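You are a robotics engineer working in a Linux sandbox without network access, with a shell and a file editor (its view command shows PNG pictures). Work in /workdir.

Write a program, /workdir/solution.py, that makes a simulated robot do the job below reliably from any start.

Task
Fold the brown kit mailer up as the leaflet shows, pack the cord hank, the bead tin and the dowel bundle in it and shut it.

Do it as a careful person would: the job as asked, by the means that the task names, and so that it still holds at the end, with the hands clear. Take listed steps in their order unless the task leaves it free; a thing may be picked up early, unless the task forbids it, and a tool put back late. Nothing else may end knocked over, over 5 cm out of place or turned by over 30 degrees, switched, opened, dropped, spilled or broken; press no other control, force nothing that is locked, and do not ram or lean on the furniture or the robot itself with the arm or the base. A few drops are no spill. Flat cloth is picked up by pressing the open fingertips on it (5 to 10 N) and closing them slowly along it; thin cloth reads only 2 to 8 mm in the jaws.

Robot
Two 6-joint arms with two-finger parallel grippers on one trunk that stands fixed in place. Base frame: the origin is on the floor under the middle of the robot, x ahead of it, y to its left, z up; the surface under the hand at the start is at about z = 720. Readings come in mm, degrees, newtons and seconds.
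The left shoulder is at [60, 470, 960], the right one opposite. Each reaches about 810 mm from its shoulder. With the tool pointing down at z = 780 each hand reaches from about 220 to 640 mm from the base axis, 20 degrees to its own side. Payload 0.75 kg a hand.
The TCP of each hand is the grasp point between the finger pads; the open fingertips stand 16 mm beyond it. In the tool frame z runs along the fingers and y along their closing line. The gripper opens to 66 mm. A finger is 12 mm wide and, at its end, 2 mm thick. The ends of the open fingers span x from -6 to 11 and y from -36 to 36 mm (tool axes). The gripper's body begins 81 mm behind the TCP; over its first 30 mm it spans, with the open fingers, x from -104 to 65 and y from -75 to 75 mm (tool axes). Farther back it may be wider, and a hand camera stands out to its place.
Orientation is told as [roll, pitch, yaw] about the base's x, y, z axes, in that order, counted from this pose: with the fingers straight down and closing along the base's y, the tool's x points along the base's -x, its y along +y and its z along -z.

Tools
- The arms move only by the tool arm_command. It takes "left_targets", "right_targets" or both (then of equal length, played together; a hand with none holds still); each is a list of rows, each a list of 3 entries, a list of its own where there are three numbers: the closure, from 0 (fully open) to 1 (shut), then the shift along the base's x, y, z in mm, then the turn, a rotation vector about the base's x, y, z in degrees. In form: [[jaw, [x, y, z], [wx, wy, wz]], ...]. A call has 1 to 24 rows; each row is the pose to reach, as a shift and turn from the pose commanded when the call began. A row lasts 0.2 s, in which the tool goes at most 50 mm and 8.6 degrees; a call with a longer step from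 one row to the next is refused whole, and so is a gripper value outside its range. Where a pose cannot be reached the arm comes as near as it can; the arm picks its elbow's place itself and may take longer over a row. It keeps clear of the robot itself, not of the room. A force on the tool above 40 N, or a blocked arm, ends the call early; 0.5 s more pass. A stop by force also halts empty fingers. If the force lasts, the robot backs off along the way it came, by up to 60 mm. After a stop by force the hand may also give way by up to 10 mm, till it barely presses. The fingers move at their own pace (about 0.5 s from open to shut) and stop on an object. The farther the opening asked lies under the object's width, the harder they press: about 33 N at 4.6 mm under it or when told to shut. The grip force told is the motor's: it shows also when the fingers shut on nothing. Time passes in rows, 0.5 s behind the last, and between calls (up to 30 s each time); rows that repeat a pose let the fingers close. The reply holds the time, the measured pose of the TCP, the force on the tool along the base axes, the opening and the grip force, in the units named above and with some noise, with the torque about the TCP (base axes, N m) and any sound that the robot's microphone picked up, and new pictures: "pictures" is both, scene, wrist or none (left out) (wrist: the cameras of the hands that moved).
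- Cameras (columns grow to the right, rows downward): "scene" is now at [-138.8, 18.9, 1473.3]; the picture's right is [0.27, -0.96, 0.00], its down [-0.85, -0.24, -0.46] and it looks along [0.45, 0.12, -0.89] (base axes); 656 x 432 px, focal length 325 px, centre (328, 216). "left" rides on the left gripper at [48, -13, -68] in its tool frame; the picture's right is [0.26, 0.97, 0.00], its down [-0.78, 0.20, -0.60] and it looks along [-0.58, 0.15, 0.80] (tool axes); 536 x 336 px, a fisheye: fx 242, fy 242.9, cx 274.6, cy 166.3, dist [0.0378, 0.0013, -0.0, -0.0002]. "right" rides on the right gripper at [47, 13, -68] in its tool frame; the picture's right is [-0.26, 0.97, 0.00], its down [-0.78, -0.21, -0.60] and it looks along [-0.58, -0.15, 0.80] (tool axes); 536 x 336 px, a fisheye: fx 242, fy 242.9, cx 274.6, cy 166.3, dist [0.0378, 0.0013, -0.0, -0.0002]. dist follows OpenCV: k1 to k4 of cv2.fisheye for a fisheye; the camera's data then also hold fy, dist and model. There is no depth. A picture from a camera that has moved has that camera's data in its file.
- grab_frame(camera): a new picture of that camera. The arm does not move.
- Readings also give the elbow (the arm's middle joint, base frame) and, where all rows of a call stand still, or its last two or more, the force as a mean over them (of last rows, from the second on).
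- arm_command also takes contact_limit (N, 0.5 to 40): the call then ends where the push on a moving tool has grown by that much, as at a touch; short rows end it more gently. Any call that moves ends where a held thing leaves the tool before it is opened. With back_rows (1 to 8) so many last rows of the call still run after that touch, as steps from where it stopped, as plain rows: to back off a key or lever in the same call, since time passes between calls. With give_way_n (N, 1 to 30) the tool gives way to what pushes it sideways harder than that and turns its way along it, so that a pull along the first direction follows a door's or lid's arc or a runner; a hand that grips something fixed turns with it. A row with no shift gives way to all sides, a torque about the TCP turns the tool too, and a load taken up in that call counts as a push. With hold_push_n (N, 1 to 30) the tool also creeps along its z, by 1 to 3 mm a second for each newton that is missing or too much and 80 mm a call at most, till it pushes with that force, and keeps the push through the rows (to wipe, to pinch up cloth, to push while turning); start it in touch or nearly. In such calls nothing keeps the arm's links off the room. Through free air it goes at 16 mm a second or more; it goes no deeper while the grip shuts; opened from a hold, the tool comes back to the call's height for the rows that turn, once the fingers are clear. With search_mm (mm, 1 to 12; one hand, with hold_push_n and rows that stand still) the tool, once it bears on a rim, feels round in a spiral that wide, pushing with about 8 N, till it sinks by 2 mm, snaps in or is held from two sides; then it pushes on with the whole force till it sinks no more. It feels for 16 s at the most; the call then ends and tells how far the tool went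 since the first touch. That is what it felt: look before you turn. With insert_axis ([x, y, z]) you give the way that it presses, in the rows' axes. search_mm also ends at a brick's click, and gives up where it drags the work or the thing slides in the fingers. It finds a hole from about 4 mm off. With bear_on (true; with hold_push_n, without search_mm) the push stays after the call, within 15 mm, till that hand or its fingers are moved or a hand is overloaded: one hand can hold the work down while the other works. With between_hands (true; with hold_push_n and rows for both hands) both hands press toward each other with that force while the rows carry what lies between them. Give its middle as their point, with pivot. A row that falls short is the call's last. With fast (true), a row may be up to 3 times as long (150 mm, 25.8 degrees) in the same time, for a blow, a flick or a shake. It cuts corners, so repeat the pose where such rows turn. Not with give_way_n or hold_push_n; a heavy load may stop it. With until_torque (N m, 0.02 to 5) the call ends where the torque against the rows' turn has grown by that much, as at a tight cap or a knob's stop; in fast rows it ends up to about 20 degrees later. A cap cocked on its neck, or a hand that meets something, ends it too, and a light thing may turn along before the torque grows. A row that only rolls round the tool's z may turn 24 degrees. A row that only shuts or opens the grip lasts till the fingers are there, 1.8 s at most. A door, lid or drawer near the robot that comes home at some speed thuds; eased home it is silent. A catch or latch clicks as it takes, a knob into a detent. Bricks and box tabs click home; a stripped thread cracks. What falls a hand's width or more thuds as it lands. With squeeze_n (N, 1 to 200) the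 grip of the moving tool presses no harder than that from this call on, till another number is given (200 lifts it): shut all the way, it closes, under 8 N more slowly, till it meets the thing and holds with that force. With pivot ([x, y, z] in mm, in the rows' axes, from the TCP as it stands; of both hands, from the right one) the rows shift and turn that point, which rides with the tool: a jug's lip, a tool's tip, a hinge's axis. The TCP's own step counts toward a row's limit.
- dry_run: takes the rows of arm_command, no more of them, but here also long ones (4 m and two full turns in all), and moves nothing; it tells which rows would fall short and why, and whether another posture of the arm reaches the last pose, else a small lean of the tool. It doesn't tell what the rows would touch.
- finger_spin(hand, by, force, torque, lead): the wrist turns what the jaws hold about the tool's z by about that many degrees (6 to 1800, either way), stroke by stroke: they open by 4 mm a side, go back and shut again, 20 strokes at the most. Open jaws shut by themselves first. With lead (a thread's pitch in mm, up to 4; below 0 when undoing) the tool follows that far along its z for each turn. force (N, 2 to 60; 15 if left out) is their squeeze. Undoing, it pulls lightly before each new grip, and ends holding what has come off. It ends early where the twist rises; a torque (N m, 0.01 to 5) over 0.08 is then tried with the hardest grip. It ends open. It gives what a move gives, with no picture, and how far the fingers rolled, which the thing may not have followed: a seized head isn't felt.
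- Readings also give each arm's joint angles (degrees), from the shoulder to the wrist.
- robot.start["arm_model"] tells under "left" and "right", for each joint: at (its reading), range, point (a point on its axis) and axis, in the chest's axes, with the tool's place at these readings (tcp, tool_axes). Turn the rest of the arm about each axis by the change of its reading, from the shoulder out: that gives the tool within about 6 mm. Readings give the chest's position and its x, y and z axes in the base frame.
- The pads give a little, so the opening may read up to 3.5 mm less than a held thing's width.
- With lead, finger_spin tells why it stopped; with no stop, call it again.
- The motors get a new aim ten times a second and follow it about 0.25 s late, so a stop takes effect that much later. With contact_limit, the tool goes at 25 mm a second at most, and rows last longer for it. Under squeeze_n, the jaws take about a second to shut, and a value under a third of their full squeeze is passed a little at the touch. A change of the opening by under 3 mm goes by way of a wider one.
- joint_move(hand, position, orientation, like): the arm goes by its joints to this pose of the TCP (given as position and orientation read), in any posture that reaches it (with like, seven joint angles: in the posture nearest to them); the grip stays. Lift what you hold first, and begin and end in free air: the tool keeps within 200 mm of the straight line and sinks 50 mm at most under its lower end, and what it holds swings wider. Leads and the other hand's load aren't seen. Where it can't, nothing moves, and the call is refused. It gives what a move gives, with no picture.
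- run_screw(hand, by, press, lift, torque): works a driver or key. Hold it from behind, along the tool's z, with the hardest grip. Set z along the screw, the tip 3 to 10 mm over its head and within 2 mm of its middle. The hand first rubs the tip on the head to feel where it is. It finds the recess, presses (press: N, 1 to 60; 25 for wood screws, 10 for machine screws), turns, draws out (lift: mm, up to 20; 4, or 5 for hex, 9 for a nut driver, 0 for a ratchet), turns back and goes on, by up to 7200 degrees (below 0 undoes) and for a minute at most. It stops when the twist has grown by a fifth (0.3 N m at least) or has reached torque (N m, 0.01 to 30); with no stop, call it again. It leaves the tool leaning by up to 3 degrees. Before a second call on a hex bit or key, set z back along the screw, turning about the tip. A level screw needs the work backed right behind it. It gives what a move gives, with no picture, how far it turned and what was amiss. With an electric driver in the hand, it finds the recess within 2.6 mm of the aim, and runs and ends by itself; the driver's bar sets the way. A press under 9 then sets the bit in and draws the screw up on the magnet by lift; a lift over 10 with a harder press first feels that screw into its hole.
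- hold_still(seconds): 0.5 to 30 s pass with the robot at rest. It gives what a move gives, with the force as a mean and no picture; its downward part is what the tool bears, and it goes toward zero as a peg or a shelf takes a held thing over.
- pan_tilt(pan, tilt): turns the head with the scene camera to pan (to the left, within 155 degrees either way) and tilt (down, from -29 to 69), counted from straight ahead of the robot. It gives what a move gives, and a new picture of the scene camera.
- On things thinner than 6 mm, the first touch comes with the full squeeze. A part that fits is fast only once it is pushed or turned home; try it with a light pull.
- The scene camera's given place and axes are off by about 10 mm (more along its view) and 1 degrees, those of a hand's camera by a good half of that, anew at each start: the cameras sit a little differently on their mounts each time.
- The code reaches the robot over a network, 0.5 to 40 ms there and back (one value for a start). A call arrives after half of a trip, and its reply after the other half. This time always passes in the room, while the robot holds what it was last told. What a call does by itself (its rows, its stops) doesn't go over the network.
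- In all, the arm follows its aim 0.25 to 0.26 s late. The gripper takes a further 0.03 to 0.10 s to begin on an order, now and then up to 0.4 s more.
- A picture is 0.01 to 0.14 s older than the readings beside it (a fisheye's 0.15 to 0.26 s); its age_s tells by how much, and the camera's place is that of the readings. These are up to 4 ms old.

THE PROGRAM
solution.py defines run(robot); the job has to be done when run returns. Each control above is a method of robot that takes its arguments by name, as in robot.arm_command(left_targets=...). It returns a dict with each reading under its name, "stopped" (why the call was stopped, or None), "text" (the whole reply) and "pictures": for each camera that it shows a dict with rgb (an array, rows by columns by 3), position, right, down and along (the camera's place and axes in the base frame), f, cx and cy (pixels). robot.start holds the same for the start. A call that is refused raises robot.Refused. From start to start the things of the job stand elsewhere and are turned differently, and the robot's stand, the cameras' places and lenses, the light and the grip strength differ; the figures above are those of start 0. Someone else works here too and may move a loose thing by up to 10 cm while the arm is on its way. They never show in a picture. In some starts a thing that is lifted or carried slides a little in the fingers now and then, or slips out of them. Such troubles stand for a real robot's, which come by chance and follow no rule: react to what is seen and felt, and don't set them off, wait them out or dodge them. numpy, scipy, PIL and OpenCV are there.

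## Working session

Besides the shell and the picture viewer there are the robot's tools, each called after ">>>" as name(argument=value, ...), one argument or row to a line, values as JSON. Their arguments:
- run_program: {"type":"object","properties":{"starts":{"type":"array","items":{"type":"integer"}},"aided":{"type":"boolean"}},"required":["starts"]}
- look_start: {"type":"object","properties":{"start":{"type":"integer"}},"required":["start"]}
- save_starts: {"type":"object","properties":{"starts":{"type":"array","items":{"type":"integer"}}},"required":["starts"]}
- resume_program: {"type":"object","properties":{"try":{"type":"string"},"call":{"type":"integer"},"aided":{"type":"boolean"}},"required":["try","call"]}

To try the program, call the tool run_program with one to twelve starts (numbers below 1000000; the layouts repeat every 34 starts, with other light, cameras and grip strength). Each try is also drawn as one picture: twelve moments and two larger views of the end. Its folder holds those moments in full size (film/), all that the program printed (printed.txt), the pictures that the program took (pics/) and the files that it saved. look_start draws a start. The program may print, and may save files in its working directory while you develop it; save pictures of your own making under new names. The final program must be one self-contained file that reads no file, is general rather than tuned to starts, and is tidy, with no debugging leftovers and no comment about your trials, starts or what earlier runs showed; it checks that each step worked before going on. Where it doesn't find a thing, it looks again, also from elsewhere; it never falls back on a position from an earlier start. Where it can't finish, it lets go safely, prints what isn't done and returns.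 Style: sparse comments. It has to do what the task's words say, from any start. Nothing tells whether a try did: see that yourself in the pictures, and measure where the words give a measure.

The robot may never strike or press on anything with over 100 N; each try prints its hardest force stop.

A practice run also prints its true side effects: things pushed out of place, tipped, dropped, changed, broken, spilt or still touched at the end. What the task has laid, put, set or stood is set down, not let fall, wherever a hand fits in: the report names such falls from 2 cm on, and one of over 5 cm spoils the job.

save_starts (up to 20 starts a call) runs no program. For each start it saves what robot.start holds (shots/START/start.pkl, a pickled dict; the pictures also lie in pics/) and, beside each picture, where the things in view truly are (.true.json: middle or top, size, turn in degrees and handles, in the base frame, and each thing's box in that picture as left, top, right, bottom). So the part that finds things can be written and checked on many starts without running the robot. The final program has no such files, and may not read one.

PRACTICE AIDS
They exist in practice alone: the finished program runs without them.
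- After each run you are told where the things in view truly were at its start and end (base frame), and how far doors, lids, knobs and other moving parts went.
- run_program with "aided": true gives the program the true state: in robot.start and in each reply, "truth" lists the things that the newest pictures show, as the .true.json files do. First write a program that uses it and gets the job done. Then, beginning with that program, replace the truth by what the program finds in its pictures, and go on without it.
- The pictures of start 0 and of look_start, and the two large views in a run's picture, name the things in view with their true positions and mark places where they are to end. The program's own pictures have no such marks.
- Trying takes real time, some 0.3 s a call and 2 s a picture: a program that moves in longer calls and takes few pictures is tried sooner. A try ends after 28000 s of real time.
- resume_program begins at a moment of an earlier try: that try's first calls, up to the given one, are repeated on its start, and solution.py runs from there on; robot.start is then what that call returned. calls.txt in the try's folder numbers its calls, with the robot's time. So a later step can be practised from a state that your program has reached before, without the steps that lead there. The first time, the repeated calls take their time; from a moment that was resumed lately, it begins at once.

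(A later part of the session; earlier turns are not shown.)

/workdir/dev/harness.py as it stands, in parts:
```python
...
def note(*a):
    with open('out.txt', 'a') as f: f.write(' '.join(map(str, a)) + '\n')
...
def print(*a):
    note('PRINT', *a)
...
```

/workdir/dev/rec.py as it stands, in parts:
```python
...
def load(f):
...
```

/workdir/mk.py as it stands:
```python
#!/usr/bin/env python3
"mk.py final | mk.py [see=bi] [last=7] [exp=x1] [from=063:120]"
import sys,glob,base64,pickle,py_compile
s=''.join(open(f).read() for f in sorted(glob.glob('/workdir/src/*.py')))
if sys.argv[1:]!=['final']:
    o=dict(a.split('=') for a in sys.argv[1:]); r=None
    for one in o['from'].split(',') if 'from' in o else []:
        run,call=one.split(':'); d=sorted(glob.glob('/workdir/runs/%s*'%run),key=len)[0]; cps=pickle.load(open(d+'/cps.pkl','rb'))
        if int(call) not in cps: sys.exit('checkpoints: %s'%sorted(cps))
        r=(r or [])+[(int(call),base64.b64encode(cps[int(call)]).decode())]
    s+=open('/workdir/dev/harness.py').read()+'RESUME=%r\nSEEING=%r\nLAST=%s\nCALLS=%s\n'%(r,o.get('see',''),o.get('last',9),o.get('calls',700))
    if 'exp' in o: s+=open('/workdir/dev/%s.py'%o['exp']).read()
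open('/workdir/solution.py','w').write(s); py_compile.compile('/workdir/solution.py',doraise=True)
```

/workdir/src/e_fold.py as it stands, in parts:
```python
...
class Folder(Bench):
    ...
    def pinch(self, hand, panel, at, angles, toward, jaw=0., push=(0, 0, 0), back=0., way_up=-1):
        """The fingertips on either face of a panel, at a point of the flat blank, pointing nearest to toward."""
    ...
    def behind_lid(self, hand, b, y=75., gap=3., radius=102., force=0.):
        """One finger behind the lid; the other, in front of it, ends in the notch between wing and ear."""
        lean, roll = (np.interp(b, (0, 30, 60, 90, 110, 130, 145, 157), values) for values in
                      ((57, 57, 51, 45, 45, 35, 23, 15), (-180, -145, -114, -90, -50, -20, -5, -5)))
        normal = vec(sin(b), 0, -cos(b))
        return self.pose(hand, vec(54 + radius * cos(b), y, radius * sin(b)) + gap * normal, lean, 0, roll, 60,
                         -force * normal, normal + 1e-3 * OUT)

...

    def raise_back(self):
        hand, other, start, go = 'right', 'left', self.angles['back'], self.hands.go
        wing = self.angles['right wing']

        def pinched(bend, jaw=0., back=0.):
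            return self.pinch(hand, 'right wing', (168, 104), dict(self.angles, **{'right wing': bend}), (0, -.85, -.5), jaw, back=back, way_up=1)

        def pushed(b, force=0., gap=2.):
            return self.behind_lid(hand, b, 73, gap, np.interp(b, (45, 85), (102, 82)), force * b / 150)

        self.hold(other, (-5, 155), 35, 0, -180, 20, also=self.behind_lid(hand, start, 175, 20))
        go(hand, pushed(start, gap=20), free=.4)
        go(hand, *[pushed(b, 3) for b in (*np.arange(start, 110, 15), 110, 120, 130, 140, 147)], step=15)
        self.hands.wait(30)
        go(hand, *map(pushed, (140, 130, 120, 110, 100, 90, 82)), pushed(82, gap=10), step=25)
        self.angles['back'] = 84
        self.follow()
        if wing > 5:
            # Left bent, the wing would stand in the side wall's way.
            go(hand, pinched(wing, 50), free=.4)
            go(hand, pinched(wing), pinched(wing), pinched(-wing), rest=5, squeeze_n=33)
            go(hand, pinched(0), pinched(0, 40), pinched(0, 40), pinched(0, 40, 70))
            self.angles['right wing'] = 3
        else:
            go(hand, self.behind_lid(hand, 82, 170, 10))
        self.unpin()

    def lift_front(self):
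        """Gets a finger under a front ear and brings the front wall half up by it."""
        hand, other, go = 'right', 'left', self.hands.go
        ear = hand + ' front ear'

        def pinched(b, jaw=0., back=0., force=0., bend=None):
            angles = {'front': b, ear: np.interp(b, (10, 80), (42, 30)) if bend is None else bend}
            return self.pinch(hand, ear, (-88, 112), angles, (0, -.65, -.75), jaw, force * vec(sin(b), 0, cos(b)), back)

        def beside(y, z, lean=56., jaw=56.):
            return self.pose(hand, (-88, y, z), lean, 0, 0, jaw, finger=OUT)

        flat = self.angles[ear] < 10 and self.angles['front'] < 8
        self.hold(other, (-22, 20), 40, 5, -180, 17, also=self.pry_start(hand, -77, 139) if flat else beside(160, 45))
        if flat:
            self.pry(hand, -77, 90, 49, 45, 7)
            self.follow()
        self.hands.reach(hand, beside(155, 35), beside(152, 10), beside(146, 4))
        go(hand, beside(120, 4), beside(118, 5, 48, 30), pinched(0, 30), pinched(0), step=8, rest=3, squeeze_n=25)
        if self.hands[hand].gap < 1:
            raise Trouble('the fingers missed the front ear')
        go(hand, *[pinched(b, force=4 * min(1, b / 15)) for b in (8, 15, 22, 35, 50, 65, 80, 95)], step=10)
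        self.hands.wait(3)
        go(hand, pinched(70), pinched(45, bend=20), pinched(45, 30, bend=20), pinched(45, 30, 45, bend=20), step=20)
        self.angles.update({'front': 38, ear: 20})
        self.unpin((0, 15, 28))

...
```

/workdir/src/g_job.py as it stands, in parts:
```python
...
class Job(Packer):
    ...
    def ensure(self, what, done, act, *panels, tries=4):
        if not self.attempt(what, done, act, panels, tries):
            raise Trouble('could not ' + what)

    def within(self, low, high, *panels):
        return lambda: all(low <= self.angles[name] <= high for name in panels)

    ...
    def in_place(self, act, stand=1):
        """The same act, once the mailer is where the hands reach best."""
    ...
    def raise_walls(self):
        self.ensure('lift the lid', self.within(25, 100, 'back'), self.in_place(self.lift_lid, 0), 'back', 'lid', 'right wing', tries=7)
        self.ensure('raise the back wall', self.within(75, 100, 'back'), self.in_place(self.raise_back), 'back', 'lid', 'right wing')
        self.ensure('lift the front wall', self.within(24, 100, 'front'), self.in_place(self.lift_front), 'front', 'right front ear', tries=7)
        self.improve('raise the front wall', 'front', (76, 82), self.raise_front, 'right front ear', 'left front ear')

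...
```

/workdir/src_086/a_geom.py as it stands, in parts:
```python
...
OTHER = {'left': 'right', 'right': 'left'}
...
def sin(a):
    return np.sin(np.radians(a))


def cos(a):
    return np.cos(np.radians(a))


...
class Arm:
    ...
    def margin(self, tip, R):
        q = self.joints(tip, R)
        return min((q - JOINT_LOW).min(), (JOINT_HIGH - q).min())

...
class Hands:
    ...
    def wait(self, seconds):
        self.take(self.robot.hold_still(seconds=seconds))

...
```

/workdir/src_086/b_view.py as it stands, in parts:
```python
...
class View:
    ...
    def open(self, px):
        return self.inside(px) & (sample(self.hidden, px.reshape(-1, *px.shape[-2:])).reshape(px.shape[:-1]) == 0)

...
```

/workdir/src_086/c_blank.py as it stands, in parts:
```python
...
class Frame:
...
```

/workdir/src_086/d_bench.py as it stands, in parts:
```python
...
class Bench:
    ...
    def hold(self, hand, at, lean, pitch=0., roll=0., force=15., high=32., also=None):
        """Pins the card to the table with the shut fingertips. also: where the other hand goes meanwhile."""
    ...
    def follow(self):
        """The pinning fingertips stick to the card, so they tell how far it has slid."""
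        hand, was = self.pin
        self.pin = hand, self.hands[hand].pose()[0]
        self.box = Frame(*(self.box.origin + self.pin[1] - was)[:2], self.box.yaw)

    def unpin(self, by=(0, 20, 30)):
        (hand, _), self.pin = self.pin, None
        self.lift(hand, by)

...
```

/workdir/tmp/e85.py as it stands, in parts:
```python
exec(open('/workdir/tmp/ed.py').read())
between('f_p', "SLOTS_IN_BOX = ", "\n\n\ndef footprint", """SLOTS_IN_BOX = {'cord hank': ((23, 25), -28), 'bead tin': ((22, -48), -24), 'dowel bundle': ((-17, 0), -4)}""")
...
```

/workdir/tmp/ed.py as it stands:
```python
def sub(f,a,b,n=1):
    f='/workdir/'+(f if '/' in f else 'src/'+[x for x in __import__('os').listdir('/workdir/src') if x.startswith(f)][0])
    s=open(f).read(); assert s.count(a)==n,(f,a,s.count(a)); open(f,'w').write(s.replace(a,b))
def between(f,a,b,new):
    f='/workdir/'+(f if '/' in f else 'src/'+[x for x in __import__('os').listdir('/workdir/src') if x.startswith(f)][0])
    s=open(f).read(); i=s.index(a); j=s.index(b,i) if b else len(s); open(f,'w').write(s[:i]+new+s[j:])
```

```bash
cd /workdir && python3 dev/lg.py 087_start334 92 165 'Lid|rW|B' | cut -c1-170; for s in 323 325 327 332; do echo $s; grep -B2 -A3 PRINT runs/087_start$s/out.txt | cut -c1-170; done
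```

```text
92 pry:1210 R(176 -113 14.3)e(2 2 2)f(-11 -8 2)g56 box 321 0 722 3/0 rW=6
93 pry:1210 R(174 -113 12.0)e(0 1 0)f(15 9 -5)g56 box 321 0 722 3/0 rW=6
94 pry:1211 R(172 -114 2.3)e(-2 0 -1)f(-5 -4 13)g56 box 321 0 722 3/0 rW=6
95 pry:1216 R(172 -100 2.4)e(-2 3 -0)f(-18 -22 9)g58 box 321 0 722 3/0 rW=6
96 pry:1216 R(172 -100 2.4)e(0 0 -0)f(-15 -21 9)g58 box 321 0 722 3/0 rW=6
97 pry:1223 R(176 -93 21.3)e(4 4 5)f(8 -2 -5)g57 box 323 -2 722 4/0 rW=28
98 pry:1223 R(174 -88 28.6)e(2 4 -0)f(-11 -16 4)g56 box 323 -2 722 4/0 rW=41
99 pry:1230 R(176 -104 35.6)e(4 1 -1)f(16 11 -4)g56 box 323 -2 722 4/0 rW=18
100 unpin:1053 L(165 51 31.8)e(-0 1 -1)f(9 -8 -8)g0 box 323 -2 722 4/0 rW=18
101 travel:1011 L(95 37 54.6)e(100 17 23)f(10 -9 -6)g0 R(141 -102 64.8)e(-33 34 -5)f(8 5 -5)g61 box 323 -2 722 4/0 rW=18
102 travel:1011 L(-6 20 30.6)e(-1 0 -1)f(7 -8 -7)g0 R(173 -135 67.8)e(-1 1 -2)f(10 4 -7)g61 box 323 -2 722 4/0 rW=18
103 hold:1018 L(-7 19 10.0)e(-2 -1 0)f(-4 6 5)g0 box 323 -2 722 4/0 rW=18
104 hold:1019 L(-6 19 3.5)e(-1 -1 0)f(2 -4 18)g0 box 323 -2 721 4/0 rW=18
105 placed:1837 R(173 -125 28.9)e(-1 2 -2)f(-8 -3 5)g61 box 323 -2 721 4/0 rW=18
106 placed:1837 R(175 -125 30.8)e(1 1 -0)f(4 2 -7)g61 box 323 -2 721 4/0 rW=18
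107 placed:1837 R(174 -90 29.3)e(0 -1 1)f(-8 -4 4)g61 box 323 -2 721 4/0 rW=18
108 placed:1837 R(44 -71 105.6)e(2 1 -1)f(8 5 -5)g61 box 323 -1 721 4/0 B=2
109 placed:1837 L(-6 19 3.4)e(-1 -1 0)f(1 -2 20)g0 R(44 -72 105.8)e(1 0 -1)f(8 5 -6)g61 box 323 -1 721 4/0 B=2
110 placed:1837 R(127 -152 71.0)e(3 0 2)f(8 3 -7)g61 box 323 -1 721 4/0 B=2 rW=40
111 unpin:1053 L(-3 36 30.6)e(2 1 -0)f(5 -8 -8)g0 box 323 -1 722 4/1 B=2 rW=40
112 travel:1011 L(-33 83 111.5)e(42 -60 -65)f(4 -9 -5)g66 R(5 -128 138.7)e(80 15 -38)f(8 4 -5)g66 box 323 -1 722 4/1
113 travel:1011 L(-76 143 177.9)e(-1 0 1)f(5 -7 -3)g66 R(-75 -144 176.2)e(0 -1 -1)f(4 4 -3)g66 box 323 -1 722 4/1
114 look_down:1076 box 323 -1 722 4/1
115 travel:1011 L(0 167 45.7)e(0 2 1)f(-5 8 2)g0 R(0 -164 49.3)e(0 1 4)f(-6 -6 3)g0 box 323 -1 722 4/1
116 press_card:1036 L(2 166 16.8)e(2 1 3)f(2 -2 3)g0 R(0 -164 19.4)e(0 1 5)f(-2 -2 3)g0 box 323 -1 722 4/1
117 press_card:1037 L(-2 167 1.9)e(-2 2 -2)f(2 -1 6)g0 R(0 -165 2.6)e(0 0 -1)f(2 2 8)g0 box 323 -1 721 4/0
118 press_card:1039 L(-1 167 1.6)e(-1 2 -0)f(0 1 20)g0 R(0 -165 2.4)e(0 0 -0)f(-0 1 22)g0 box 323 -1 722 4/0
119 press_card:1039 L(-1 167 1.6)e(-1 2 -0)f(1 0 24)g0 R(0 -165 2.4)e(0 0 -0)f(-1 -1 21)g0 box 323 -1 722 4/0
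120 drag:1161 L(-10 161 1.5)e(-9 -6 -0)f(-2 -3 17)g0 R(10 -171 2.6)e(10 -6 0)f(9 5 6)g0 box 320 -1 722 3/0
121 drag:1161 L(-16 156 1.6)e(-14 -10 -0)f(-13 5 23)g0 R(17 -175 2.6)e(17 -10 0)f(10 0 7)g0 box 319 -1 722 3/0
122 drag:1161 L(-15 156 1.3)e(-13 -11 -0)f(-12 3 21)g0 R(16 -176 2.4)e(15 -11 -0)f(6 -4 6)g0 box 319 2 721 0/0
123 leave_card:1043 L(-1 165 31.3)e(1 -2 0)f(7 -7 -7)g0 R(1 -167 28.9)e(0 -2 -3)f(1 1 -6)g0 box 319 2 722 0/1
124 travel:1011 L(-75 144 174.5)e(-0 1 -3)f(6 -7 -1)g66 R(-75 -146 173.2)e(-0 -3 -4)f(6 5 -2)g66 box 319 2 722 0/0
125 look_down:1076 box 319 2 722 0/0
126 travel:1011 L(-26 71 104.9)e(-21 51 73)f(-4 6 2)g0 R(42 -109 136.0)e(-132 27 66)f(-7 -4 2)g60 box 319 2 722 0/0 B=2
127 travel:1011 L(-6 20 31.1)e(-1 -0 -1)f(-2 6 4)g0 R(175 -136 67.7)e(1 -0 -2)f(-7 -2 4)g60 box 319 2 722 0/0 B=2 Lid=-1 rW=40
128 hold:1018 L(-8 20 8.8)e(-3 -0 -1)f(-3 6 4)g0 box 319 2 722 0/0 B=2 Lid=-1 rW=40
129 hold:1019 L(-7 19 3.6)e(-2 -1 1)f(-3 3 22)g0 box 319 2 721 0/0 B=2 Lid=-1 rW=40
130 placed:1837 R(173 -126 31.4)e(-1 0 0)f(-7 -4 5)g60 box 319 2 721 0/0 B=2 Lid=-1 rW=40
131 placed:1837 R(175 -75 27.6)e(1 0 -1)f(-7 -5 5)g60 box 319 2 721 0/0 B=2 Lid=-1 rW=40
132 placed:1837 R(58 -81 105.5)e(16 -9 -1)f(9 1 -4)g60 box 319 2 721 0/0 B=70 Lid=8 rW=40
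133 placed:1837 L(-7 19 3.5)e(-2 -1 1)f(-2 3 25)g0 R(58 -81 105.6)e(15 -9 -1)f(9 1 -4)g60 box 319 2 721 0/0 B=70 Lid=8 rW=40
134 placed:1837 R(125 -153 68.4)e(1 -1 -1)f(8 4 -8)g60 box 319 2 721 0/0 B=32 rW=40
135 unpin:1053 L(-3 35 29.9)e(2 -0 -1)f(4 -6 -6)g0 box 319 2 722 0/0 B=32 rW=40
136 travel:1011 L(-31 84 111.7)e(44 -59 -65)f(6 -8 -4)g66 R(-6 -127 139.8)e(69 16 -37)f(7 4 -5)g66 box 319 2 722 0/0
137 travel:1011 L(-74 142 175.3)e(1 -1 -2)f(5 -7 -2)g66 R(-75 -143 175.5)e(0 -0 -1)f(6 5 -2)g66 box 319 2 722 0/0
138 look_down:1076 box 319 2 722 0/0
139 travel:1011 L(1 167 46.3)e(1 2 1)f(-5 6 1)g0 R(2 -164 45.6)e(2 1 1)f(-5 -6 2)g0 box 319 2 722 0/0 rW=40
140 press_card:1036 L(-0 167 13.2)e(-0 2 -1)f(-4 6 4)g0 R(2 -162 14.9)e(2 3 1)f(0 0 3)g0 box 319 2 722 0/0 rW=40
141 press_card:1037 L(1 164 2.8)e(1 -1 -1)f(2 -2 4)g0 R(-0 -165 2.7)e(-0 0 -1)f(3 5 9)g0 box 319 2 721 0/0
142 press_card:1039 L(-0 165 1.6)e(-0 0 -1)f(2 -1 16)g0 R(0 -165 2.6)e(0 -0 -0)f(4 5 15)g0 box 319 2 722 0/0
143 press_card:1039 L(-0 165 1.5)e(-0 0 -0)f(2 -1 19)g0 R(0 -165 2.6)e(0 -0 -0)f(3 2 16)g0 box 319 2 722 0/0
144 drag:1161 L(-9 166 0.9)e(-8 0 -1)f(-16 10 23)g0 R(-10 -167 2.1)e(-10 -2 -1)f(-16 -10 25)g0 box 389 3 722 -1/0
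145 drag:1161 L(-9 166 0.6)e(-9 0 -1)f(-15 11 24)g0 R(-11 -167 2.2)e(-11 -2 -0)f(-16 -10 25)g0 box 396 3 722 -1/0
146 leave_card:1043 L(-1 167 28.1)e(-1 0 -3)f(1 0 -7)g0 R(0 -166 33.4)e(0 0 1)f(6 5 -6)g0 box 396 3 722 -1/0 rW=40
147 travel:1011 L(-75 141 177.0)e(0 -2 0)f(8 -7 -2)g66 R(-75 -145 173.7)e(0 -2 -3)f(8 6 -3)g66 box 396 3 722 -1/0
148 look_down:1076 box 396 3 722 -1/0
149 travel:1011 L(-36 138 112.3)e(-31 -17 80)f(-6 4 3)g0 R(62 -137 106.2)e(-69 25 48)f(-8 -3 2)g60 box 396 3 722 -1/0 B=29 rW=40
150 travel:1011 L(-4 154 31.9)e(1 -1 -0)f(-6 4 3)g0 R(131 -165 57.9)e(-1 -3 -1)f(-7 -2 3)g60 box 396 3 722 -1/0 rW=40
151 hold:1018 L(-6 154 9.6)e(-1 -1 -0)f(-5 3 4)g0 box 396 3 722 -1/0 rW=40
152 hold:1019 L(-6 156 -0.0)e(-1 1 -3)f(3 -3 21)g0 box 396 3 722 -1/0 rW=40
153 raise_back:1286 R(127 -60 58.3)e(-5 0 -0)f(-8 -4 4)g60 box 396 3 722 -1/0 B=29 rW=40
154 raise_back:1287 R(18 -80 77.2)e(34 21 42)f(9 4 -4)g60 box 396 3 722 -1/0 B=98 Lid=4 rW=40
155 raise_back:1287 R(-12 -99 38.2)e(5 2 3)f(-4 -6 9)g60 box 396 3 721 -1/0 rW=40
156 raise_back:1288 L(-6 156 -0.1)e(-1 1 -3)f(1 -1 22)g0 R(-15 -99 34.2)e(2 2 -1)f(-1 -2 6)g60 box 396 3 721 -1/0 rW=40
157 raise_back:1289 R(48 -71 84.0)e(2 -1 0)f(-8 -4 4)g60 box 396 3 722 -1/0 B=86 Lid=8 rW=40
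158 raise_back:1294 R(56 -101 114.0)e(0 -1 -2)f(7 4 -7)g50 box 396 3 722 -1/0 Lid=8 rW=40
159 withdraw:1068 R(36 -135 171.0)e(2 0 -0)f(6 6 -5)g66 box 396 3 722 -1/0 Lid=8 rW=40
160 withdraw:1068 L(-6 183 64.0)e(0 -2 1)f(6 -4 -7)g0 box 396 2 722 -1/0 Lid=8 rW=40
161 travel:1011 L(-28 163 108.2)e(47 20 -69)f(6 -4 -6)g66 R(-31 -120 183.7)e(44 23 7)f(0 0 -5)g66 box 396 2 722 -1/0 Lid=8 rW=40
162 travel:1011 L(-52 151 145.0)e(23 8 -32)f(7 -6 -3)g66 R(-72 -143 178.7)e(3 0 2)f(3 2 -5)g66 box 396 2 722 -1/0 Lid=8 rW=40
163 travel:1011 L(-76 145 176.7)e(-1 2 -0)f(8 -5 -2)g66 R(-72 -142 179.9)e(3 1 3)f(2 2 -5)g66 box 396 2 722 -1/0 rW=40
164 look_down:1076 box 396 2 722 -1/0 rW=40
165 travel:1011 L(-44 76 135.8)e(-22 56 104)f(-6 6 2)g0 R(-78 -120 45.0)e(-1 1 0)f(-6 -7 2)g56 box 396 2 722 -1/0 Lid=8 rW=40
323
 21 locate dowel bundle [ 403. -257.   68.] [ 402.8 -258.1   68.2]
 32 locate bead tin [334. 288.   0.] [338.8 283.9 139.2]
PRINT move the bead tin out of the way: the bead tin is not in the fingers
 40 seen [278.   5.  23.]  s0.70 
 40 locate bead tin [389. 316.   0.] [386.8 311.9 147.2]
== raise the front and back walls  call 40 clock 78 real 89
325
== clear the table  call 20 clock 47 real 61
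 21 locate dowel bundle [ 348. -208.   89.] [ 350.7 -209.    88.8]
PRINT move the dowel bundle out of the way: the dowel bundle is not in the fingers
 29 seen [304.  57. -26.]  s0.79 
 32 search 6 dowe 0.73 [-1. -1.  0.]
 32 locate dowel bundle [ 298. -180.   89.] [ 299.7 -179.    88.8]
327
344 locate cord hank [422. -28.  91.] [426.8 -30.7 -87.5]
346 locate bead tin [574. 281.   0.] [575.8 276.3  22.5]
PRINT pack the bead tin: the bead tin is not in the fingers
354 seen [395. -11.   3.]  s0.85 lW=-11(0)
358 search 9 bead 0.68 [ -2.   3. -24.]
358 locate bead tin [581. 336.   0.] [582.8 332.3  23.5]
332
== pack the things  call 338 clock 866 real 991
340 locate cord hank [508. 351.  17.] [ 505.   347.9 -163.2]
PRINT pack the cord hank: the cord hank is not in the fingers
348 seen [402.  10.   0.]  s0.95 
348 locate cord hank [414. 307.  27.] [ 415.   305.9 -159.2]
350 locate cord hank [418. 309.  22.] [ 415.   305.9 -159.2]
```

```bash
cd /workdir && cat > tmp/wing.py <<'E'
import sys,pickle,glob
for d in sorted(glob.glob('/workdir/runs/08[467]_*')):
    try: L=pickle.load(open(d+'/log.pkl','rb'))
    except Exception: continue
    out=[];last=None
    for e in L:
        t=e['truth'].get('brown kit mailer right lid wing'); w=' '.join(e['where'])
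        if t and ('lift_lid' in w or 'raise_back' in w or ('placed' in w and e['n']<175 and 'front' not in w)) and (last is None or abs(t['now']-last)>1.5): out.append('%.0f'%t['now']); last=t['now']
    print(d[18+5:],' '.join(out),end=' | ')
E
python3 tmp/wing.py; echo; cat > tmp/wr.py <<'E'
import glob,pickle
exec(''.join(open(f).read() for f in sorted(glob.glob('/workdir/src/*.py'))))
class R: start=pickle.load(open('/workdir/shots/0/start.pkl','rb'))
J=Job(R)
for box in ((402,0,0),(392,10,3),(412,-20,-3),(398,9,0)):
  J.box=Frame(*box)
  for toward in ((0,-.85,-.5),(0,-.7,-.7),(0,-.5,-.85)):
    print(box,toward,[(b,int(J.hands['right'].margin(*J.pinch('right','right wing',(168,104),dict(back=84,lid=5,**{'right wing':b}),toward,way_up=1)[:2]))) for b in (70,55,40,20,0,-15,-25,-35,-45)])
E
python3 tmp/wr.py
```

```text
34 0 21 4 25 39 15 18 -12 -2 | 35 0 23 5 28 46 20 -18 -3 | 38 0 15 22 5 30 44 18 20 -14 -3 | 41 0 18 3 20 39 14 18 16 -20 1 | 43  | 45 0 20 4 25 37 14 20 16 -17 -3 | 47 0 17 24 6 22 34 13 17 42 44 -36 -4 | 48 0 16 25 6 26 43 17 19 -18 -3 | 49 0 17 3 17 29 10 16 12 -13 -2 | 57 0 15 22 5 34 12 15 14 -14 -2 | 64 0 16 22 6 29 44 18 -21 -1 | 66 0 16 3 18 26 8 31 45 19 -16 -3 | 190 0 20 4 24 43 18 20 -19 -3 | 201 0 19 4 23 39 16 19 16 -21 -3 | 203 0 22 5 27 39 15 18 -17 -2 | 206 0 18 26 7 28 47 20 22 -22 -3 | 207 0 18 3 23 37 13 18 15 -15 -2 | 209 0 16 25 6 30 41 16 -19 -2 | 210 0 18 3 18 35 12 17 15 -17 -2 | 212 0 16 22 5 23 35 13 15 -15 -2 | 214 0 21 4 23 36 14 16 -16 -2 | 216 0 12 17 24 6 25 41 16 -17 -3 | 43 -0 19 4 24 38 15 16 -15 -2 | 66 0 17 20 4 26 39 15 19 16 -14 -2 | 322 0 17 1 17 30 10 14 12 -15 -2 | 323 0 16 22 6 25 44 18 19 -19 -3 | 324 0 17 25 6 30 45 18 -20 -2 | 325 0 16 21 4 21 36 13 18 15 -12 -2 | 327 0 17 27 7 33 49 21 -23 -3 | 328 0 19 3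 22 37 14 21 16 -16 -2 | 330 0 19 4 21 33 12 16 14 -12 -2 | 331 0 18 2 19 36 12 17 15 -14 -2 | 332 0 15 21 4 24 45 18 20 -20 -3 | 333 0 17 23 6 30 39 15 18 -19 -2 | 334 0 23 6 28 41 18 40 | 335 0 19 3 20 30 10 13 12 -14 -2 | 
(402, 0, 0) (0, -0.85, -0.5) [(70, 23), (55, 0), (40, 8), (20, 27), (0, 31), (-15, 24), (-25, 18), (-35, 11), (-45, 2)]
(402, 0, 0) (0, -0.7, -0.7) [(70, 30), (55, 16), (40, 4), (20, 18), (0, 34), (-15, 28), (-25, 22), (-35, 17), (-45, 10)]
(402, 0, 0) (0, -0.5, -0.85) [(70, 24), (55, 8), (40, 8), (20, 27), (0, 35), (-15, 29), (-25, 25), (-35, 20), (-45, 15)]
(392, 10, 3) (0, -0.85, -0.5) [(70, 22), (55, -1), (40, 8), (20, 28), (0, 30), (-15, 22), (-25, 16), (-35, 8), (-45, -7)]
(392, 10, 3) (0, -0.7, -0.7) [(70, 28), (55, 12), (40, 6), (20, 20), (0, 33), (-15, 26), (-25, 20), (-35, 14), (-45, 6)]
(392, 10, 3) (0, -0.5, -0.85) [(70, 22), (55, 5), (40, 10), (20, 28), (0, 33), (-15, 27), (-25, 23), (-35, 18), (-45, 12)]
(412, -20, -3) (0, -0.85, -0.5) [(70, 22), (55, 1), (40, 9), (20, 27), (0, 33), (-15, 26), (-25, 20), (-35, 15), (-45, 7)]
(412, -20, -3) (0, -0.7, -0.7) [(70, 32), (55, 15), (40, 3), (20, 17), (0, 36), (-15, 30), (-25, 25), (-35, 20), (-45, 15)]
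(412, -20, -3) (0, -0.5, -0.85) [(70, 26), (55, 9), (40, 6), (20, 25), (0, 37), (-15, 31), (-25, 27), (-35, 23), (-45, 19)]
(398, 9, 0) (0, -0.85, -0.5) [(70, 24), (55, 1), (40, 7), (20, 26), (0, 31), (-15, 24), (-25, 18), (-35, 11), (-45, 2)]
(398, 9, 0) (0, -0.7, -0.7) [(70, 31), (55, 17), (40, 4), (20, 17), (0, 34), (-15, 27), (-25, 22), (-35, 16), (-45, 10)]
(398, 9, 0) (0, -0.5, -0.85) [(70, 25), (55, 9), (40, 6), (20, 26), (0, 34), (-15, 29), (-25, 24), (-35, 19), (-45, 14)]
```

```bash
cd /workdir && grep -n '!!' runs/087_*/out.txt | grep -v 'left the tool' | grep -v heard | cut -c10-200; n=$(grep '!!' runs/087_start328/out.txt | grep '40 N' | awk '{print $2}'); python3 dev/lg.py 087_start328 $((n-6)) $((n+1)) 'rO|rT|rI' | cut -c1-170; grep -h ' rW=' runs/087_*/out.txt | grep 'B=8' | cut -c1-120 | head -14
```

```text
start328/out.txt:18:   !! 202 ['pry:1223', 'pry_side:1392', 'roll_side:1476'] ['stopped in row 4 (left hand): the force on the tool passed its limit at 40 N (the readings are from after the s
196 hold:1018 L(0 38 10.6)e(0 -0 1)f(-3 5 3)g0 box 389 15 721 2/0 rI=1 rT=1
197 hold:1019 L(1 38 2.8)e(1 0 -0)f(3 -3 24)g0 box 389 15 721 2/0 rI=1 rT=1
198 pry:1210 R(-0 -196 10.8)e(-0 -0 -1)f(-7 -5 4)g56 box 389 15 721 2/0 rI=1 rT=1
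199 pry:1211 R(-0 -195 0.3)e(-0 -0 -3)f(6 4 10)g56 box 389 15 721 2/0 rI=1 rT=1
200 pry:1216 R(0 -187 0.6)e(0 -2 -0)f(-14 -22 11)g58 box 389 15 721 2/0 rI=1 rT=1
201 pry:1216 R(0 -187 0.6)e(0 -0 -0)f(8 -3 -4)g58 box 389 15 721 2/0 rI=1 rT=1
202 pry:1223 R(2 -185 7.6)e(2 -1 -12)f(-3 -1 3)g56 box 389 20 721 2/0 rI=1 rT=1 stopped in row 4 (left hand): the force on the tool passed its limit at 40 N (the readings
203 withdraw:1068 R(1 -192 72.3)e(-0 -3 -5)f(1 1 -4)g66 box 389 20 721 2/0 rI=1 rT=1
122 seen [400. -22.   0.]  s0.83 B=83(84) Lid=5(1) rBE=1(-9) rW=-0(-2)
435 seen [409. -18.   3.]  s0.94 B=84(84) Lid=-1(-1) rW=39(35)
449 seen [410. -18.   4.]  s0.92 B=85 Lid=-4(-6) rW=90(90)
109 seen [399.   1.   0.]  s0.87 B=80(81) Lid=4(2) rW=-3(-3)
478 seen [398.   3.  -0.]  s0.96 B=84(85) Lid=-1(-1) rW=38(34)
491 seen [399.   3.   1.]  s0.96 B=85 Lid=-3(-6) rW=95(93)
426 seen [405. -17.   1.]  s0.93 B=83(84) Lid=3(1) rW=36(34)
441 seen [406. -16.   2.]  s0.91 B=83 Lid=1(-4) rW=89(91)
122 seen [398.  10.  -0.]  s0.86 B=80(82) Lid=4(0) rW=-1(-2)
464 seen [397.  23.   1.]  s0.90 B=84(84) Lid=0(-1) rW=36(34)
477 seen [397.  23.   2.]  s0.88 B=84 Lid=-1(-5) rW=94(94)
112 seen [399. -20.   0.]  s0.84 B=80(83) Lid=4(-0) rW=-0(-3)
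447 seen [396. -10.   1.]  s0.90 B=83(84) Lid=2(0) rW=35(35)
460 seen [397. -10.   2.]  s0.90 B=83 Lid=0(-4) rW=89(91)
```

```bash
cd /workdir && python3 - <<'E'
exec(open('/workdir/tmp/ed.py').read())
between('e_f','    def raise_back(self):','    def lift_front(self):','''    def pin_side(self, hand, also):
        self.hold(hand, (-5, 155), 35, 0, -180, 20, also=also)

    def raise_back(self):
        hand, start, go = 'right', self.angles['back'], self.hands.go

        def pushed(b, force=0., gap=2.):
            return self.behind_lid(hand, b, 73, gap, np.interp(b, (45, 85), (102, 82)), force * b / 150)

        self.pin_side(OTHER[hand], self.behind_lid(hand, start, 175, 20))
        go(hand, pushed(start, gap=20), free=.4)
        go(hand, *[pushed(b, 3) for b in (*np.arange(start, 110, 15), 110, 120, 130, 140, 147)], step=15)
        self.hands.wait(30)
        go(hand, *map(pushed, (140, 130, 120, 110, 100, 90, 82)), pushed(82, gap=10), step=25)
        self.angles['back'] = 84
        self.follow()
        self.flatten_wing()

    def flatten_wing(self):
        """Left bent, the wing that was pried up would stand in the side wall's way."""
        hand, start, go = 'right', self.angles['right wing'], self.hands.go
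        steep = 30 if start < 32 else 58

        def pinched(bend, jaw=0., back=0.):
            angles = dict(self.angles, **{'right wing': bend})
            return self.pinch(hand, 'right wing', (168, 104), angles, (0, -cos(steep), -sin(steep)), jaw, back=back, way_up=1)

        if not self.pin:
            self.pin_side(OTHER[hand], pinched(start, 50, 70))
        go(hand, pinched(start, 50), free=.4)
        go(hand, pinched(start), pinched(start), pinched(start / 4), pinched(-np.clip(start, 12, 25)), rest=5, squeeze_n=33)
        go(hand, pinched(0), pinched(0, 40), pinched(0, 40), pinched(0, 40, 70))
        self.angles['right wing'] = 0
        self.unpin()

''')
sub('g_j','''        self.ensure('lift the front wall\'''','''        self.ensure('flatten the right wing', self.within(-20, 14, 'right wing'), self.in_place(self.flatten_wing), 'right wing', 'back', 'lid')
        self.ensure('lift the front wall\'''')
E
cat > dev/x20.py <<'E'
def main(J):
    Job.raise_walls(J); note('== END')
E
./mk.py exp=x20 from=087_start334:148,087_start334:164; grep -n '^164\|^148\|^165\|^149' runs/087_start334/calls.txt; python3 - <<'E'
import pickle
L=pickle.load(open('/workdir/runs/087_start334/log.pkl','rb'))
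print([(e['n'],e['clock']) for e in L if e['n'] in (148,164)])
E
python3 dev/dry.py 28 0
```

```text
148:148 268.0 s grab_frame
149:149 278.9 s arm_command
164:164 346.2 s grab_frame
165:165 355.9 s arm_command
[(148, 267.9), (164, 346.1)]
28 364 calls 969 s cpu 9: park dowe [ 526 -211 -119]>[ 520 -290   45]; park cord [483 303 -61]>[480 320   0]; park bead [403 270 175]>[390 320   0]; roll_over hands 15
0 352 calls 939 s cpu 8: park dowe [ 355 -247    6]>[ 360 -290    0]; park cord [363 245 143]>[360 320   0]; roll_over hands 15
```

>>> resume_program(
  try="087_start334",
  call=164,
  aided=true,
)

```text
start 334: the program ran to its end; ended at 385 s after 16 calls; force stops 0; side effects: none; picture: runs/088_start334/film.png
truly, at the start (base frame, mm): brown kit mailer middle [326.0, 22.0, 721.0], turned -55.0 degrees; cord hank middle [483.0, 303.0, 730.0], turned -61.0 degrees; brown kit mailer inside top [330.0, 24.0, 723.0], turned -55.0 degrees; bead tin middle [403.0, 270.0, 730.0], turned 175.0 degrees; dowel bundle middle [526.0, -211.0, 728.0], turned -119.0 degrees; brown kit mailer left lid wing middle [402.0, 202.0, 721.0], turned to 0.0 degrees (shut 90.0, open 0.0); brown kit mailer left back ear middle [328.0, 162.0, 721.0], turned to 0.0 degrees (shut 90.0, open 0.0); brown kit mailer left wall top middle [237.0, 149.0, 721.0], turned to 0.0 degrees (shut 90.0, open 0.0); brown kit mailer left inner wall middle [219.0, 175.0, 721.0], turned to 0.0 degrees (shut 90.0, open 0.0); brown kit mailer left outer wall middle [256.0, 122.0, 721.0], turned to -0.0 degrees (shut 90.0, open 0.0); yellow cord peg middle [327.0, 417.0, 730.0], turned -90.0 degrees; brown kit mailer lid middle [461.0, 117.0, 721.0], turned to -0.0 degrees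 (shut 90.0, open 0.0); brown kit mailer back wall middle [394.0, 70.0, 721.0], turned to -0.0 degrees (shut 90.0, open 0.0); brown kit mailer front wall middle [259.0, -26.0, 721.0], turned to 0.0 degrees (shut 90.0, open 0.0); brown kit mailer right front ear middle [325.0, -118.0, 721.0], turned to -0.0 degrees (shut 90.0, open 0.0); brown kit mailer tuck flap middle [524.0, 162.0, 721.0], turned to -0.0 degrees (shut 90.0, open 0.0)
truly, at the end (base frame, mm): brown kit mailer middle [396.0, 2.0, 722.0], turned -91.0 degrees; cord hank middle [481.0, 326.0, 730.0], turned -91.0 degrees; brown kit mailer inside top [400.0, 2.0, 723.0], turned -91.0 degrees; bead tin middle [408.0, 306.0, 730.0], turned 176.0 degrees; dowel bundle middle [522.0, -286.0, 728.0], turned -136.0 degrees; brown kit mailer right lid wing middle [436.0, -97.0, 831.0], turned to 39.6 degrees (shut 90.0, open 0.0); brown kit mailer left lid wing middle [452.0, 105.0, 832.0], turned to 0.5 degrees (shut 90.0, open 0.0); brown kit mailer right front ear middle [313.0, -110.0, 722.0], turned to 0.1 degrees (shut 90.0, open 0.0); brown kit mailer tuck flap middle [446.0, 2.0, 909.0], turned to -0.6 degrees (shut 90.0, open 0.0); brown kit mailer left front ear middle [316.0, 117.0, 722.0], turned to 0.3 degrees (shut 90.0, open 0.0); brown kit mailer right wall top middle [394.0, -153.0, 722.0], turned to -0.8 degrees (shut 90.0, open 0.0); brown kit mailer right outer wall middle [394.0, -120.0, 722.0], turned to 0.1 degrees (shut 90.0, open 0.0); brown kit mailer right inner wall middle [393.0, -184.0, 722.0], turned to 0.7 degrees (shut 90.0, open 0.0); brown kit mailer left wall top middle [398.0, 157.0, 722.0], turned to -0.5 degrees (shut 90.0, open 0.0); brown kit mailer left outer wall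 middle [398.0, 125.0, 722.0], turned to 0.0 degrees (shut 90.0, open 0.0); brown kit mailer left inner wall middle [399.0, 189.0, 722.0], turned to 0.8 degrees (shut 90.0, open 0.0)
truly, parts that move: brown kit mailer left lid wing turns from 90 (shut) to 0 (open) degrees: 0 at the start, 0 to 0.6 on the way, 0.5 at the end; brown kit mailer left back ear turns from 90 (shut) to 0 (open) degrees: 0 at the start, -18.5 to 0.3 on the way, -7.4 at the end; brown kit mailer left wall top turns from 90 (shut) to 0 (open) degrees: 0 at the start, -0.9 to 0.9 on the way, -0.5 at the end; brown kit mailer left inner wall turns from 90 (shut) to 0 (open) degrees: 0 at the start, 0 to 1 on the way, 0.8 at the end; brown kit mailer left outer wall turns from 90 (shut) to 0 (open) degrees: -0 at the start, -0.1 to 0.1 on the way, 0 at the end; brown kit mailer lid turns from 90 (shut) to 0 (open) degrees: -0 at the start, -0.7 to 8.4 on the way, 7.5 at the end; brown kit mailer back wall turns from 90 (shut) to 0 (open) degrees: -0 at the start, -0.1 to 97.7 on the way, 86.1 at the end; brown kit mailer front wall turns from 90 (shut) to 0 (open) degrees: 0 at the start, 0 to 0.1 on the way, 0.1 at the end
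```

>>> resume_program(
  try="087_start334",
  call=148,
  aided=true,
)

```text
start 334: the program ran to its end; ended at 471 s after 52 calls; force stops 0; side effects: none; picture: runs/089_start334/film.png
truly, at the start (base frame, mm): brown kit mailer middle [326.0, 22.0, 721.0], turned -55.0 degrees; cord hank middle [483.0, 303.0, 730.0], turned -61.0 degrees; brown kit mailer inside top [330.0, 24.0, 723.0], turned -55.0 degrees; bead tin middle [403.0, 270.0, 730.0], turned 175.0 degrees; dowel bundle middle [526.0, -211.0, 728.0], turned -119.0 degrees; brown kit mailer left lid wing middle [402.0, 202.0, 721.0], turned to 0.0 degrees (shut 90.0, open 0.0); brown kit mailer left back ear middle [328.0, 162.0, 721.0], turned to 0.0 degrees (shut 90.0, open 0.0); brown kit mailer left wall top middle [237.0, 149.0, 721.0], turned to 0.0 degrees (shut 90.0, open 0.0); brown kit mailer left inner wall middle [219.0, 175.0, 721.0], turned to 0.0 degrees (shut 90.0, open 0.0); brown kit mailer left outer wall middle [256.0, 122.0, 721.0], turned to -0.0 degrees (shut 90.0, open 0.0); yellow cord peg middle [327.0, 417.0, 730.0], turned -90.0 degrees; brown kit mailer lid middle [461.0, 117.0, 721.0], turned to -0.0 degrees (shut 90.0, open 0.0); brown kit mailer back wall middle [394.0, 70.0, 721.0], turned to -0.0 degrees (shut 90.0, open 0.0); brown kit mailer front wall middle [259.0, -26.0, 721.0], turned to 0.0 degrees (shut 90.0, open 0.0); brown kit mailer right front ear middle [325.0, -118.0, 721.0], turned to -0.0 degrees (shut 90.0, open 0.0); brown kit mailer tuck flap middle [524.0, 162.0, 721.0], turned to -0.0 degrees (shut 90.0, open 0.0)
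truly, at the end (base frame, mm): brown kit mailer middle [398.0, 5.0, 722.0], turned -89.0 degrees; cord hank middle [481.0, 326.0, 730.0], turned -91.0 degrees; brown kit mailer inside top [402.0, 5.0, 723.0], turned -89.0 degrees; bead tin middle [408.0, 306.0, 730.0], turned 176.0 degrees; dowel bundle middle [522.0, -286.0, 728.0], turned -136.0 degrees; brown kit mailer right front ear middle [343.0, -109.0, 749.0], turned to -2.8 degrees (shut 90.0, open 0.0); brown kit mailer left lid wing middle [465.0, 109.0, 832.0], turned to 0.5 degrees (shut 90.0, open 0.0); brown kit mailer left front ear middle [338.0, 118.0, 749.0], turned to -6.1 degrees (shut 90.0, open 0.0); brown kit mailer right lid wing middle [470.0, -97.0, 831.0], turned to -3.4 degrees (shut 90.0, open 0.0); brown kit mailer left wall top middle [396.0, 160.0, 722.0], turned to 1.3 degrees (shut 90.0, open 0.0); brown kit mailer left inner wall middle [395.0, 192.0, 723.0], turned to 0.9 degrees (shut 90.0, open 0.0); brown kit mailer left outer wall middle [396.0, 128.0, 721.0], turned to -0.0 degrees (shut 90.0, open 0.0); brown kit mailer right wall top middle [401.0, -150.0, 722.0], turned to 1.3 degrees (shut 90.0, open 0.0); brown kit mailer right outer wall middle [400.0, -117.0, 721.0], turned to -0.0 degrees (shut 90.0, open 0.0); brown kit mailer right inner wall middle [401.0, -181.0, 723.0], turned to 1.3 degrees (shut 90.0, open 0.0); brown kit mailer tuck flap middle [474.0, 6.0, 908.0], turned to -0.5 degrees (shut 90.0, open 0.0)
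truly, parts that move: brown kit mailer left lid wing turns from 90 (shut) to 0 (open) degrees: 0 at the start, 0 to 0.6 on the way, 0.5 at the end; brown kit mailer left back ear turns from 90 (shut) to 0 (open) degrees: 0 at the start, -20.3 to 0.3 on the way, -8.6 at the end; brown kit mailer left wall top turns from 90 (shut) to 0 (open) degrees: 0 at the start, -1 to 1.7 on the way, 1.3 at the end; brown kit mailer left inner wall turns from 90 (shut) to 0 (open) degrees: 0 at the start, 0 to 1 on the way, 0.9 at the end; brown kit mailer left outer wall turns from 90 (shut) to 0 (open) degrees: -0 at the start, -0.1 to 0.6 on the way, -0 at the end; brown kit mailer lid turns from 90 (shut) to 0 (open) degrees: -0 at the start, -0.7 to 8.4 on the way, 4.3 at the end; brown kit mailer back wall turns from 90 (shut) to 0 (open) degrees: -0 at the start, -0.1 to 98 on the way, 80.3 at the end; brown kit mailer front wall turns from 90 (shut) to 0 (open) degrees: 0 at the start, 0 to 144.3 on the way, 86.1 at the end
```

```bash
cd /workdir; cut -c1-220 runs/088_start334/out.txt; echo; cut -c1-220 runs/089_start334/out.txt; python3 dev/lg.py 088_start334 164 182 'Lid|rW|B' | cut -c1-170; git status 2>/dev/null | head -2; diff -r src src_086 | grep -c '^[<>]'
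```

```text
PRINT flatten the right wing: a place is out of the right hand's reach
168 seen [398.   9.  -0.]  s0.82 B=85(86) Lid=10(8) rW=41(40)
PRINT flatten the right wing: a place is out of the right hand's reach
172 seen [399.   9.  -0.]  s0.81 B=85(86) Lid=10(8) rW=41(40)
PRINT flatten the right wing: a place is out of the right hand's reach
176 seen [399.   9.  -0.]  s0.82 B=85(86) Lid=10(8) rW=41(40)
PRINT flatten the right wing: a place is out of the right hand's reach
180 seen [399.   8.  -0.]  s0.81 B=85(86) Lid=10(8) rW=41(40)
GAVE UP could not flatten the right wing

164 seen [398.   9.  -0.]  s0.82 B=77(80) Lid=9(4) rBE=2(-9) rW=-1(-3)
185 seen [398.  11.   1.]  s0.84 F=47(48) rFE=22(19)
200 seen [401.  11.   2.]  s0.89 F=86(86) lFE=-6(-6) rFE=-3(-3)
== END
165 withdraw:1068 L(-76 175 240.2)e(-0 1 -0)f(0 -1 -6)g66 box 396 2 722 -1/0 B=86 Lid=8 rW=40
166 withdraw:1068 R(-70 -171 243.9)e(2 0 0)f(1 0 -6)g66 box 396 2 722 -1/0 Lid=8 rW=40
167 travel:1011 L(-74 144 179.1)e(1 1 2)f(1 -0 5)g66 R(-75 -145 175.9)e(-0 -2 -1)f(1 -0 4)g66 box 396 2 722 -1/0 rW=40
168 look_down:1076 box 396 2 722 -1/0 rW=40
169 withdraw:1068 L(-72 175 241.6)e(1 1 -1)f(-0 -1 -6)g66 box 396 2 722 -1/0 B=86 Lid=8 rW=40
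170 withdraw:1068 R(-76 -176 238.1)e(0 -1 0)f(-0 1 -6)g66 box 396 2 722 -1/0 Lid=8 rW=40
171 travel:1011 L(-77 145 177.5)e(-2 2 1)f(1 0 4)g66 R(-76 -143 177.6)e(-1 0 1)f(1 0 5)g66 box 396 2 722 -1/0 rW=40
172 look_down:1076 box 396 2 722 -1/0 rW=40
173 withdraw:1068 L(-76 175 240.8)e(1 0 -0)f(0 -1 -6)g66 box 396 2 722 -1/0 B=86 Lid=8 rW=40
174 withdraw:1068 R(-75 -172 238.8)e(1 0 -0)f(1 1 -6)g66 box 396 2 722 -1/0 Lid=8 rW=40
175 travel:1011 L(-72 146 173.6)e(3 3 -3)f(1 0 4)g66 R(-75 -145 177.0)e(0 -2 -0)f(1 -0 4)g66 box 396 2 722 -1/0 rW=40
176 look_down:1076 box 396 2 722 -1/0 rW=40
177 withdraw:1068 L(-72 172 235.8)e(1 -3 -1)f(0 -1 -6)g66 box 396 2 722 -1/0 B=86 Lid=8 rW=40
178 withdraw:1068 R(-74 -174 237.2)e(1 0 -1)f(0 2 -5)g66 box 396 2 722 -1/0 Lid=8 rW=40
179 travel:1011 L(-74 141 176.6)e(1 -2 -0)f(1 0 4)g66 R(-76 -144 174.4)e(-1 -1 -3)f(2 0 3)g66 box 396 2 722 -1/0 rW=40
180 look_down:1076 box 396 2 722 -1/0 rW=40
51
```

```bash
cd /workdir && cat > tmp/wr.py <<'E'
import glob,pickle
exec(''.join(open(f).read() for f in sorted(glob.glob('/workdir/src/*.py'))))
class R: start=pickle.load(open('/workdir/shots/0/start.pkl','rb'))
J=Job(R)
for box in ((402,0,0),(392,10,3),(412,-20,-3)):
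  J.box=Frame(*box); print(box)
  for back,lid in ((84,0),(85,10)):
   for start in (0,14,20,28,35,41,48,60):
    row=[]
    for steep in (15,30,45,58,70,80):
        P=lambda b,bk=0:J.hands['right'].margin(*J.pinch('right','right wing',(168,104),dict(back=back,lid=lid,**{'right wing':b}),(0,-cos(steep),-sin(steep)),back=bk,way_up=1)[:2])
        row.append('%3d/%3d'%(min(P(b) for b in np.linspace(start,-np.clip(start,12,25),9)),min(P(start,bk) for bk in (35,70))))
    print('  ',lid,start,*row)
E
python3 tmp/wr.py | head -34
```

```text
(402, 0, 0)
   0 0  17/ 26  22/ 32  26/ 36  26/ 35  25/ 32  22/ 28
   0 14  15/ 33  21/ 37  25/ 32  25/ 38  24/ 37  21/ 31
   0 20  12/ 36  18/ 31  21/ 26  22/ 34  22/ 36  20/ 29
   0 28   8/ 39  14/ 22  16/ 18  20/ 30  20/ 25  18/ 20
   0 35   8/ 25  13/ 14  11/ 13  20/ 24  16/ 15  12/ 12
   0 41   8/ 12   6/  6   9/ 11  12/ 11   7/  6   5/  4
   0 48  -4/ -4  -2/ -4   1/  0  -2/ -2  -3/ -3  -3/ -3
   0 60  -1/ 19  -4/  7  -3/ 17  -4/ 11  -4/  9  -4/  8
   10 0  21/ 28  28/ 37  32/ 35  31/ 34  34/ 41  32/ 37
   10 14  20/ 33  27/ 34  18/ 20  21/ 24  33/ 37  29/ 29
   10 20  17/ 35  24/ 29  12/ 14  18/ 21  29/ 29  22/ 22
   10 28  14/ 29  22/ 23   4/  6  16/ 19  16/ 16  12/ 12
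   10 35  13/ 15  17/ 17   0/  0  11/ 10   5/  5   3/  3
   10 41   2/  2   2/  2   0/  0  -2/ -2  -3/ -2  -3/ -3
   10 48   2/  2   7/  5  -1/  9   1/  4   0/  1   0/  0
   10 60   5/ 33   6/ 10  -1/ 26   2/ 19   0/ 15   0/ 13
(392, 10, 3)
   0 0  15/ 24  21/ 31  24/ 34  25/ 34  23/ 31  20/ 26
   0 14  14/ 32  20/ 38  23/ 34  24/ 40  22/ 35  19/ 30
   0 20  10/ 35  16/ 32  19/ 28  20/ 36  20/ 37  18/ 31
   0 28   6/ 38  12/ 23  16/ 20  18/ 32  17/ 27  16/ 21
   0 35   6/ 29  12/ 15  13/ 15  18/ 26  17/ 17  14/ 13
   0 41   6/ 16   7/  7  10/ 13  14/ 14   9/  8   6/  6
   0 48   0/  0  -2/ -3   5/  4   0/  0  -1/ -1  -1/ -2
   0 60  -4/ 18  -4/  6   0/ 13  -2/  9  -2/  7  -3/  6
   10 0  19/ 27  26/ 35  31/ 37  33/ 36  32/ 40  31/ 36
   10 14  18/ 32  25/ 34  20/ 22  22/ 25  32/ 38  30/ 31
   10 20  15/ 34  22/ 30  14/ 16  19/ 22  30/ 31  24/ 24
   10 28  12/ 32  20/ 23   6/  7  17/ 20  19/ 18  14/ 14
   10 35  12/ 18  17/ 17   0/  2  15/ 14   8/  8   5/  5
   10 41   5/  6   8/  9   0/  2   0/  0   0/  0  -1/ -1
   10 48   0/  0   6/  4   0/  8   2/  1   0/  0  -1/ -1
   10 60   2/ 29   5/  8   0/ 25   4/ 16   1/ 13   0/ 11
```

```bash
cd /workdir && python3 - <<'E'
exec(open('/workdir/tmp/ed.py').read())
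between('e_f','    def flatten_wing(self):','    def lift_front(self):','''    def flatten_wing(self):
        """Left bent, the wing that was pried up would stand in the side wall's way."""
        hand, start, go = 'right', np.clip(self.angles['right wing'], 12, 22), self.hands.go

        def pinched(bend, jaw=0., back=0.):
            return self.pinch(hand, 'right wing', (168, 104), dict(self.angles, **{'right wing': bend}), (0, -.85, -.5), jaw, back=back, way_up=1)

        if not self.pin:
            self.pin_side(OTHER[hand], pinched(start, 60, 70))
        go(hand, pinched(start, 60), free=.4)
        go(hand, pinched(start), pinched(start), pinched(-start), rest=5, squeeze_n=33)
        go(hand, pinched(0), pinched(0, 40), pinched(0, 40), pinched(0, 40, 70))
        self.angles['right wing'] = 0
        self.unpin()

''')
E
./mk.py exp=x20 from=087_start334:148,087_start334:164
```

```text
(no output)
```

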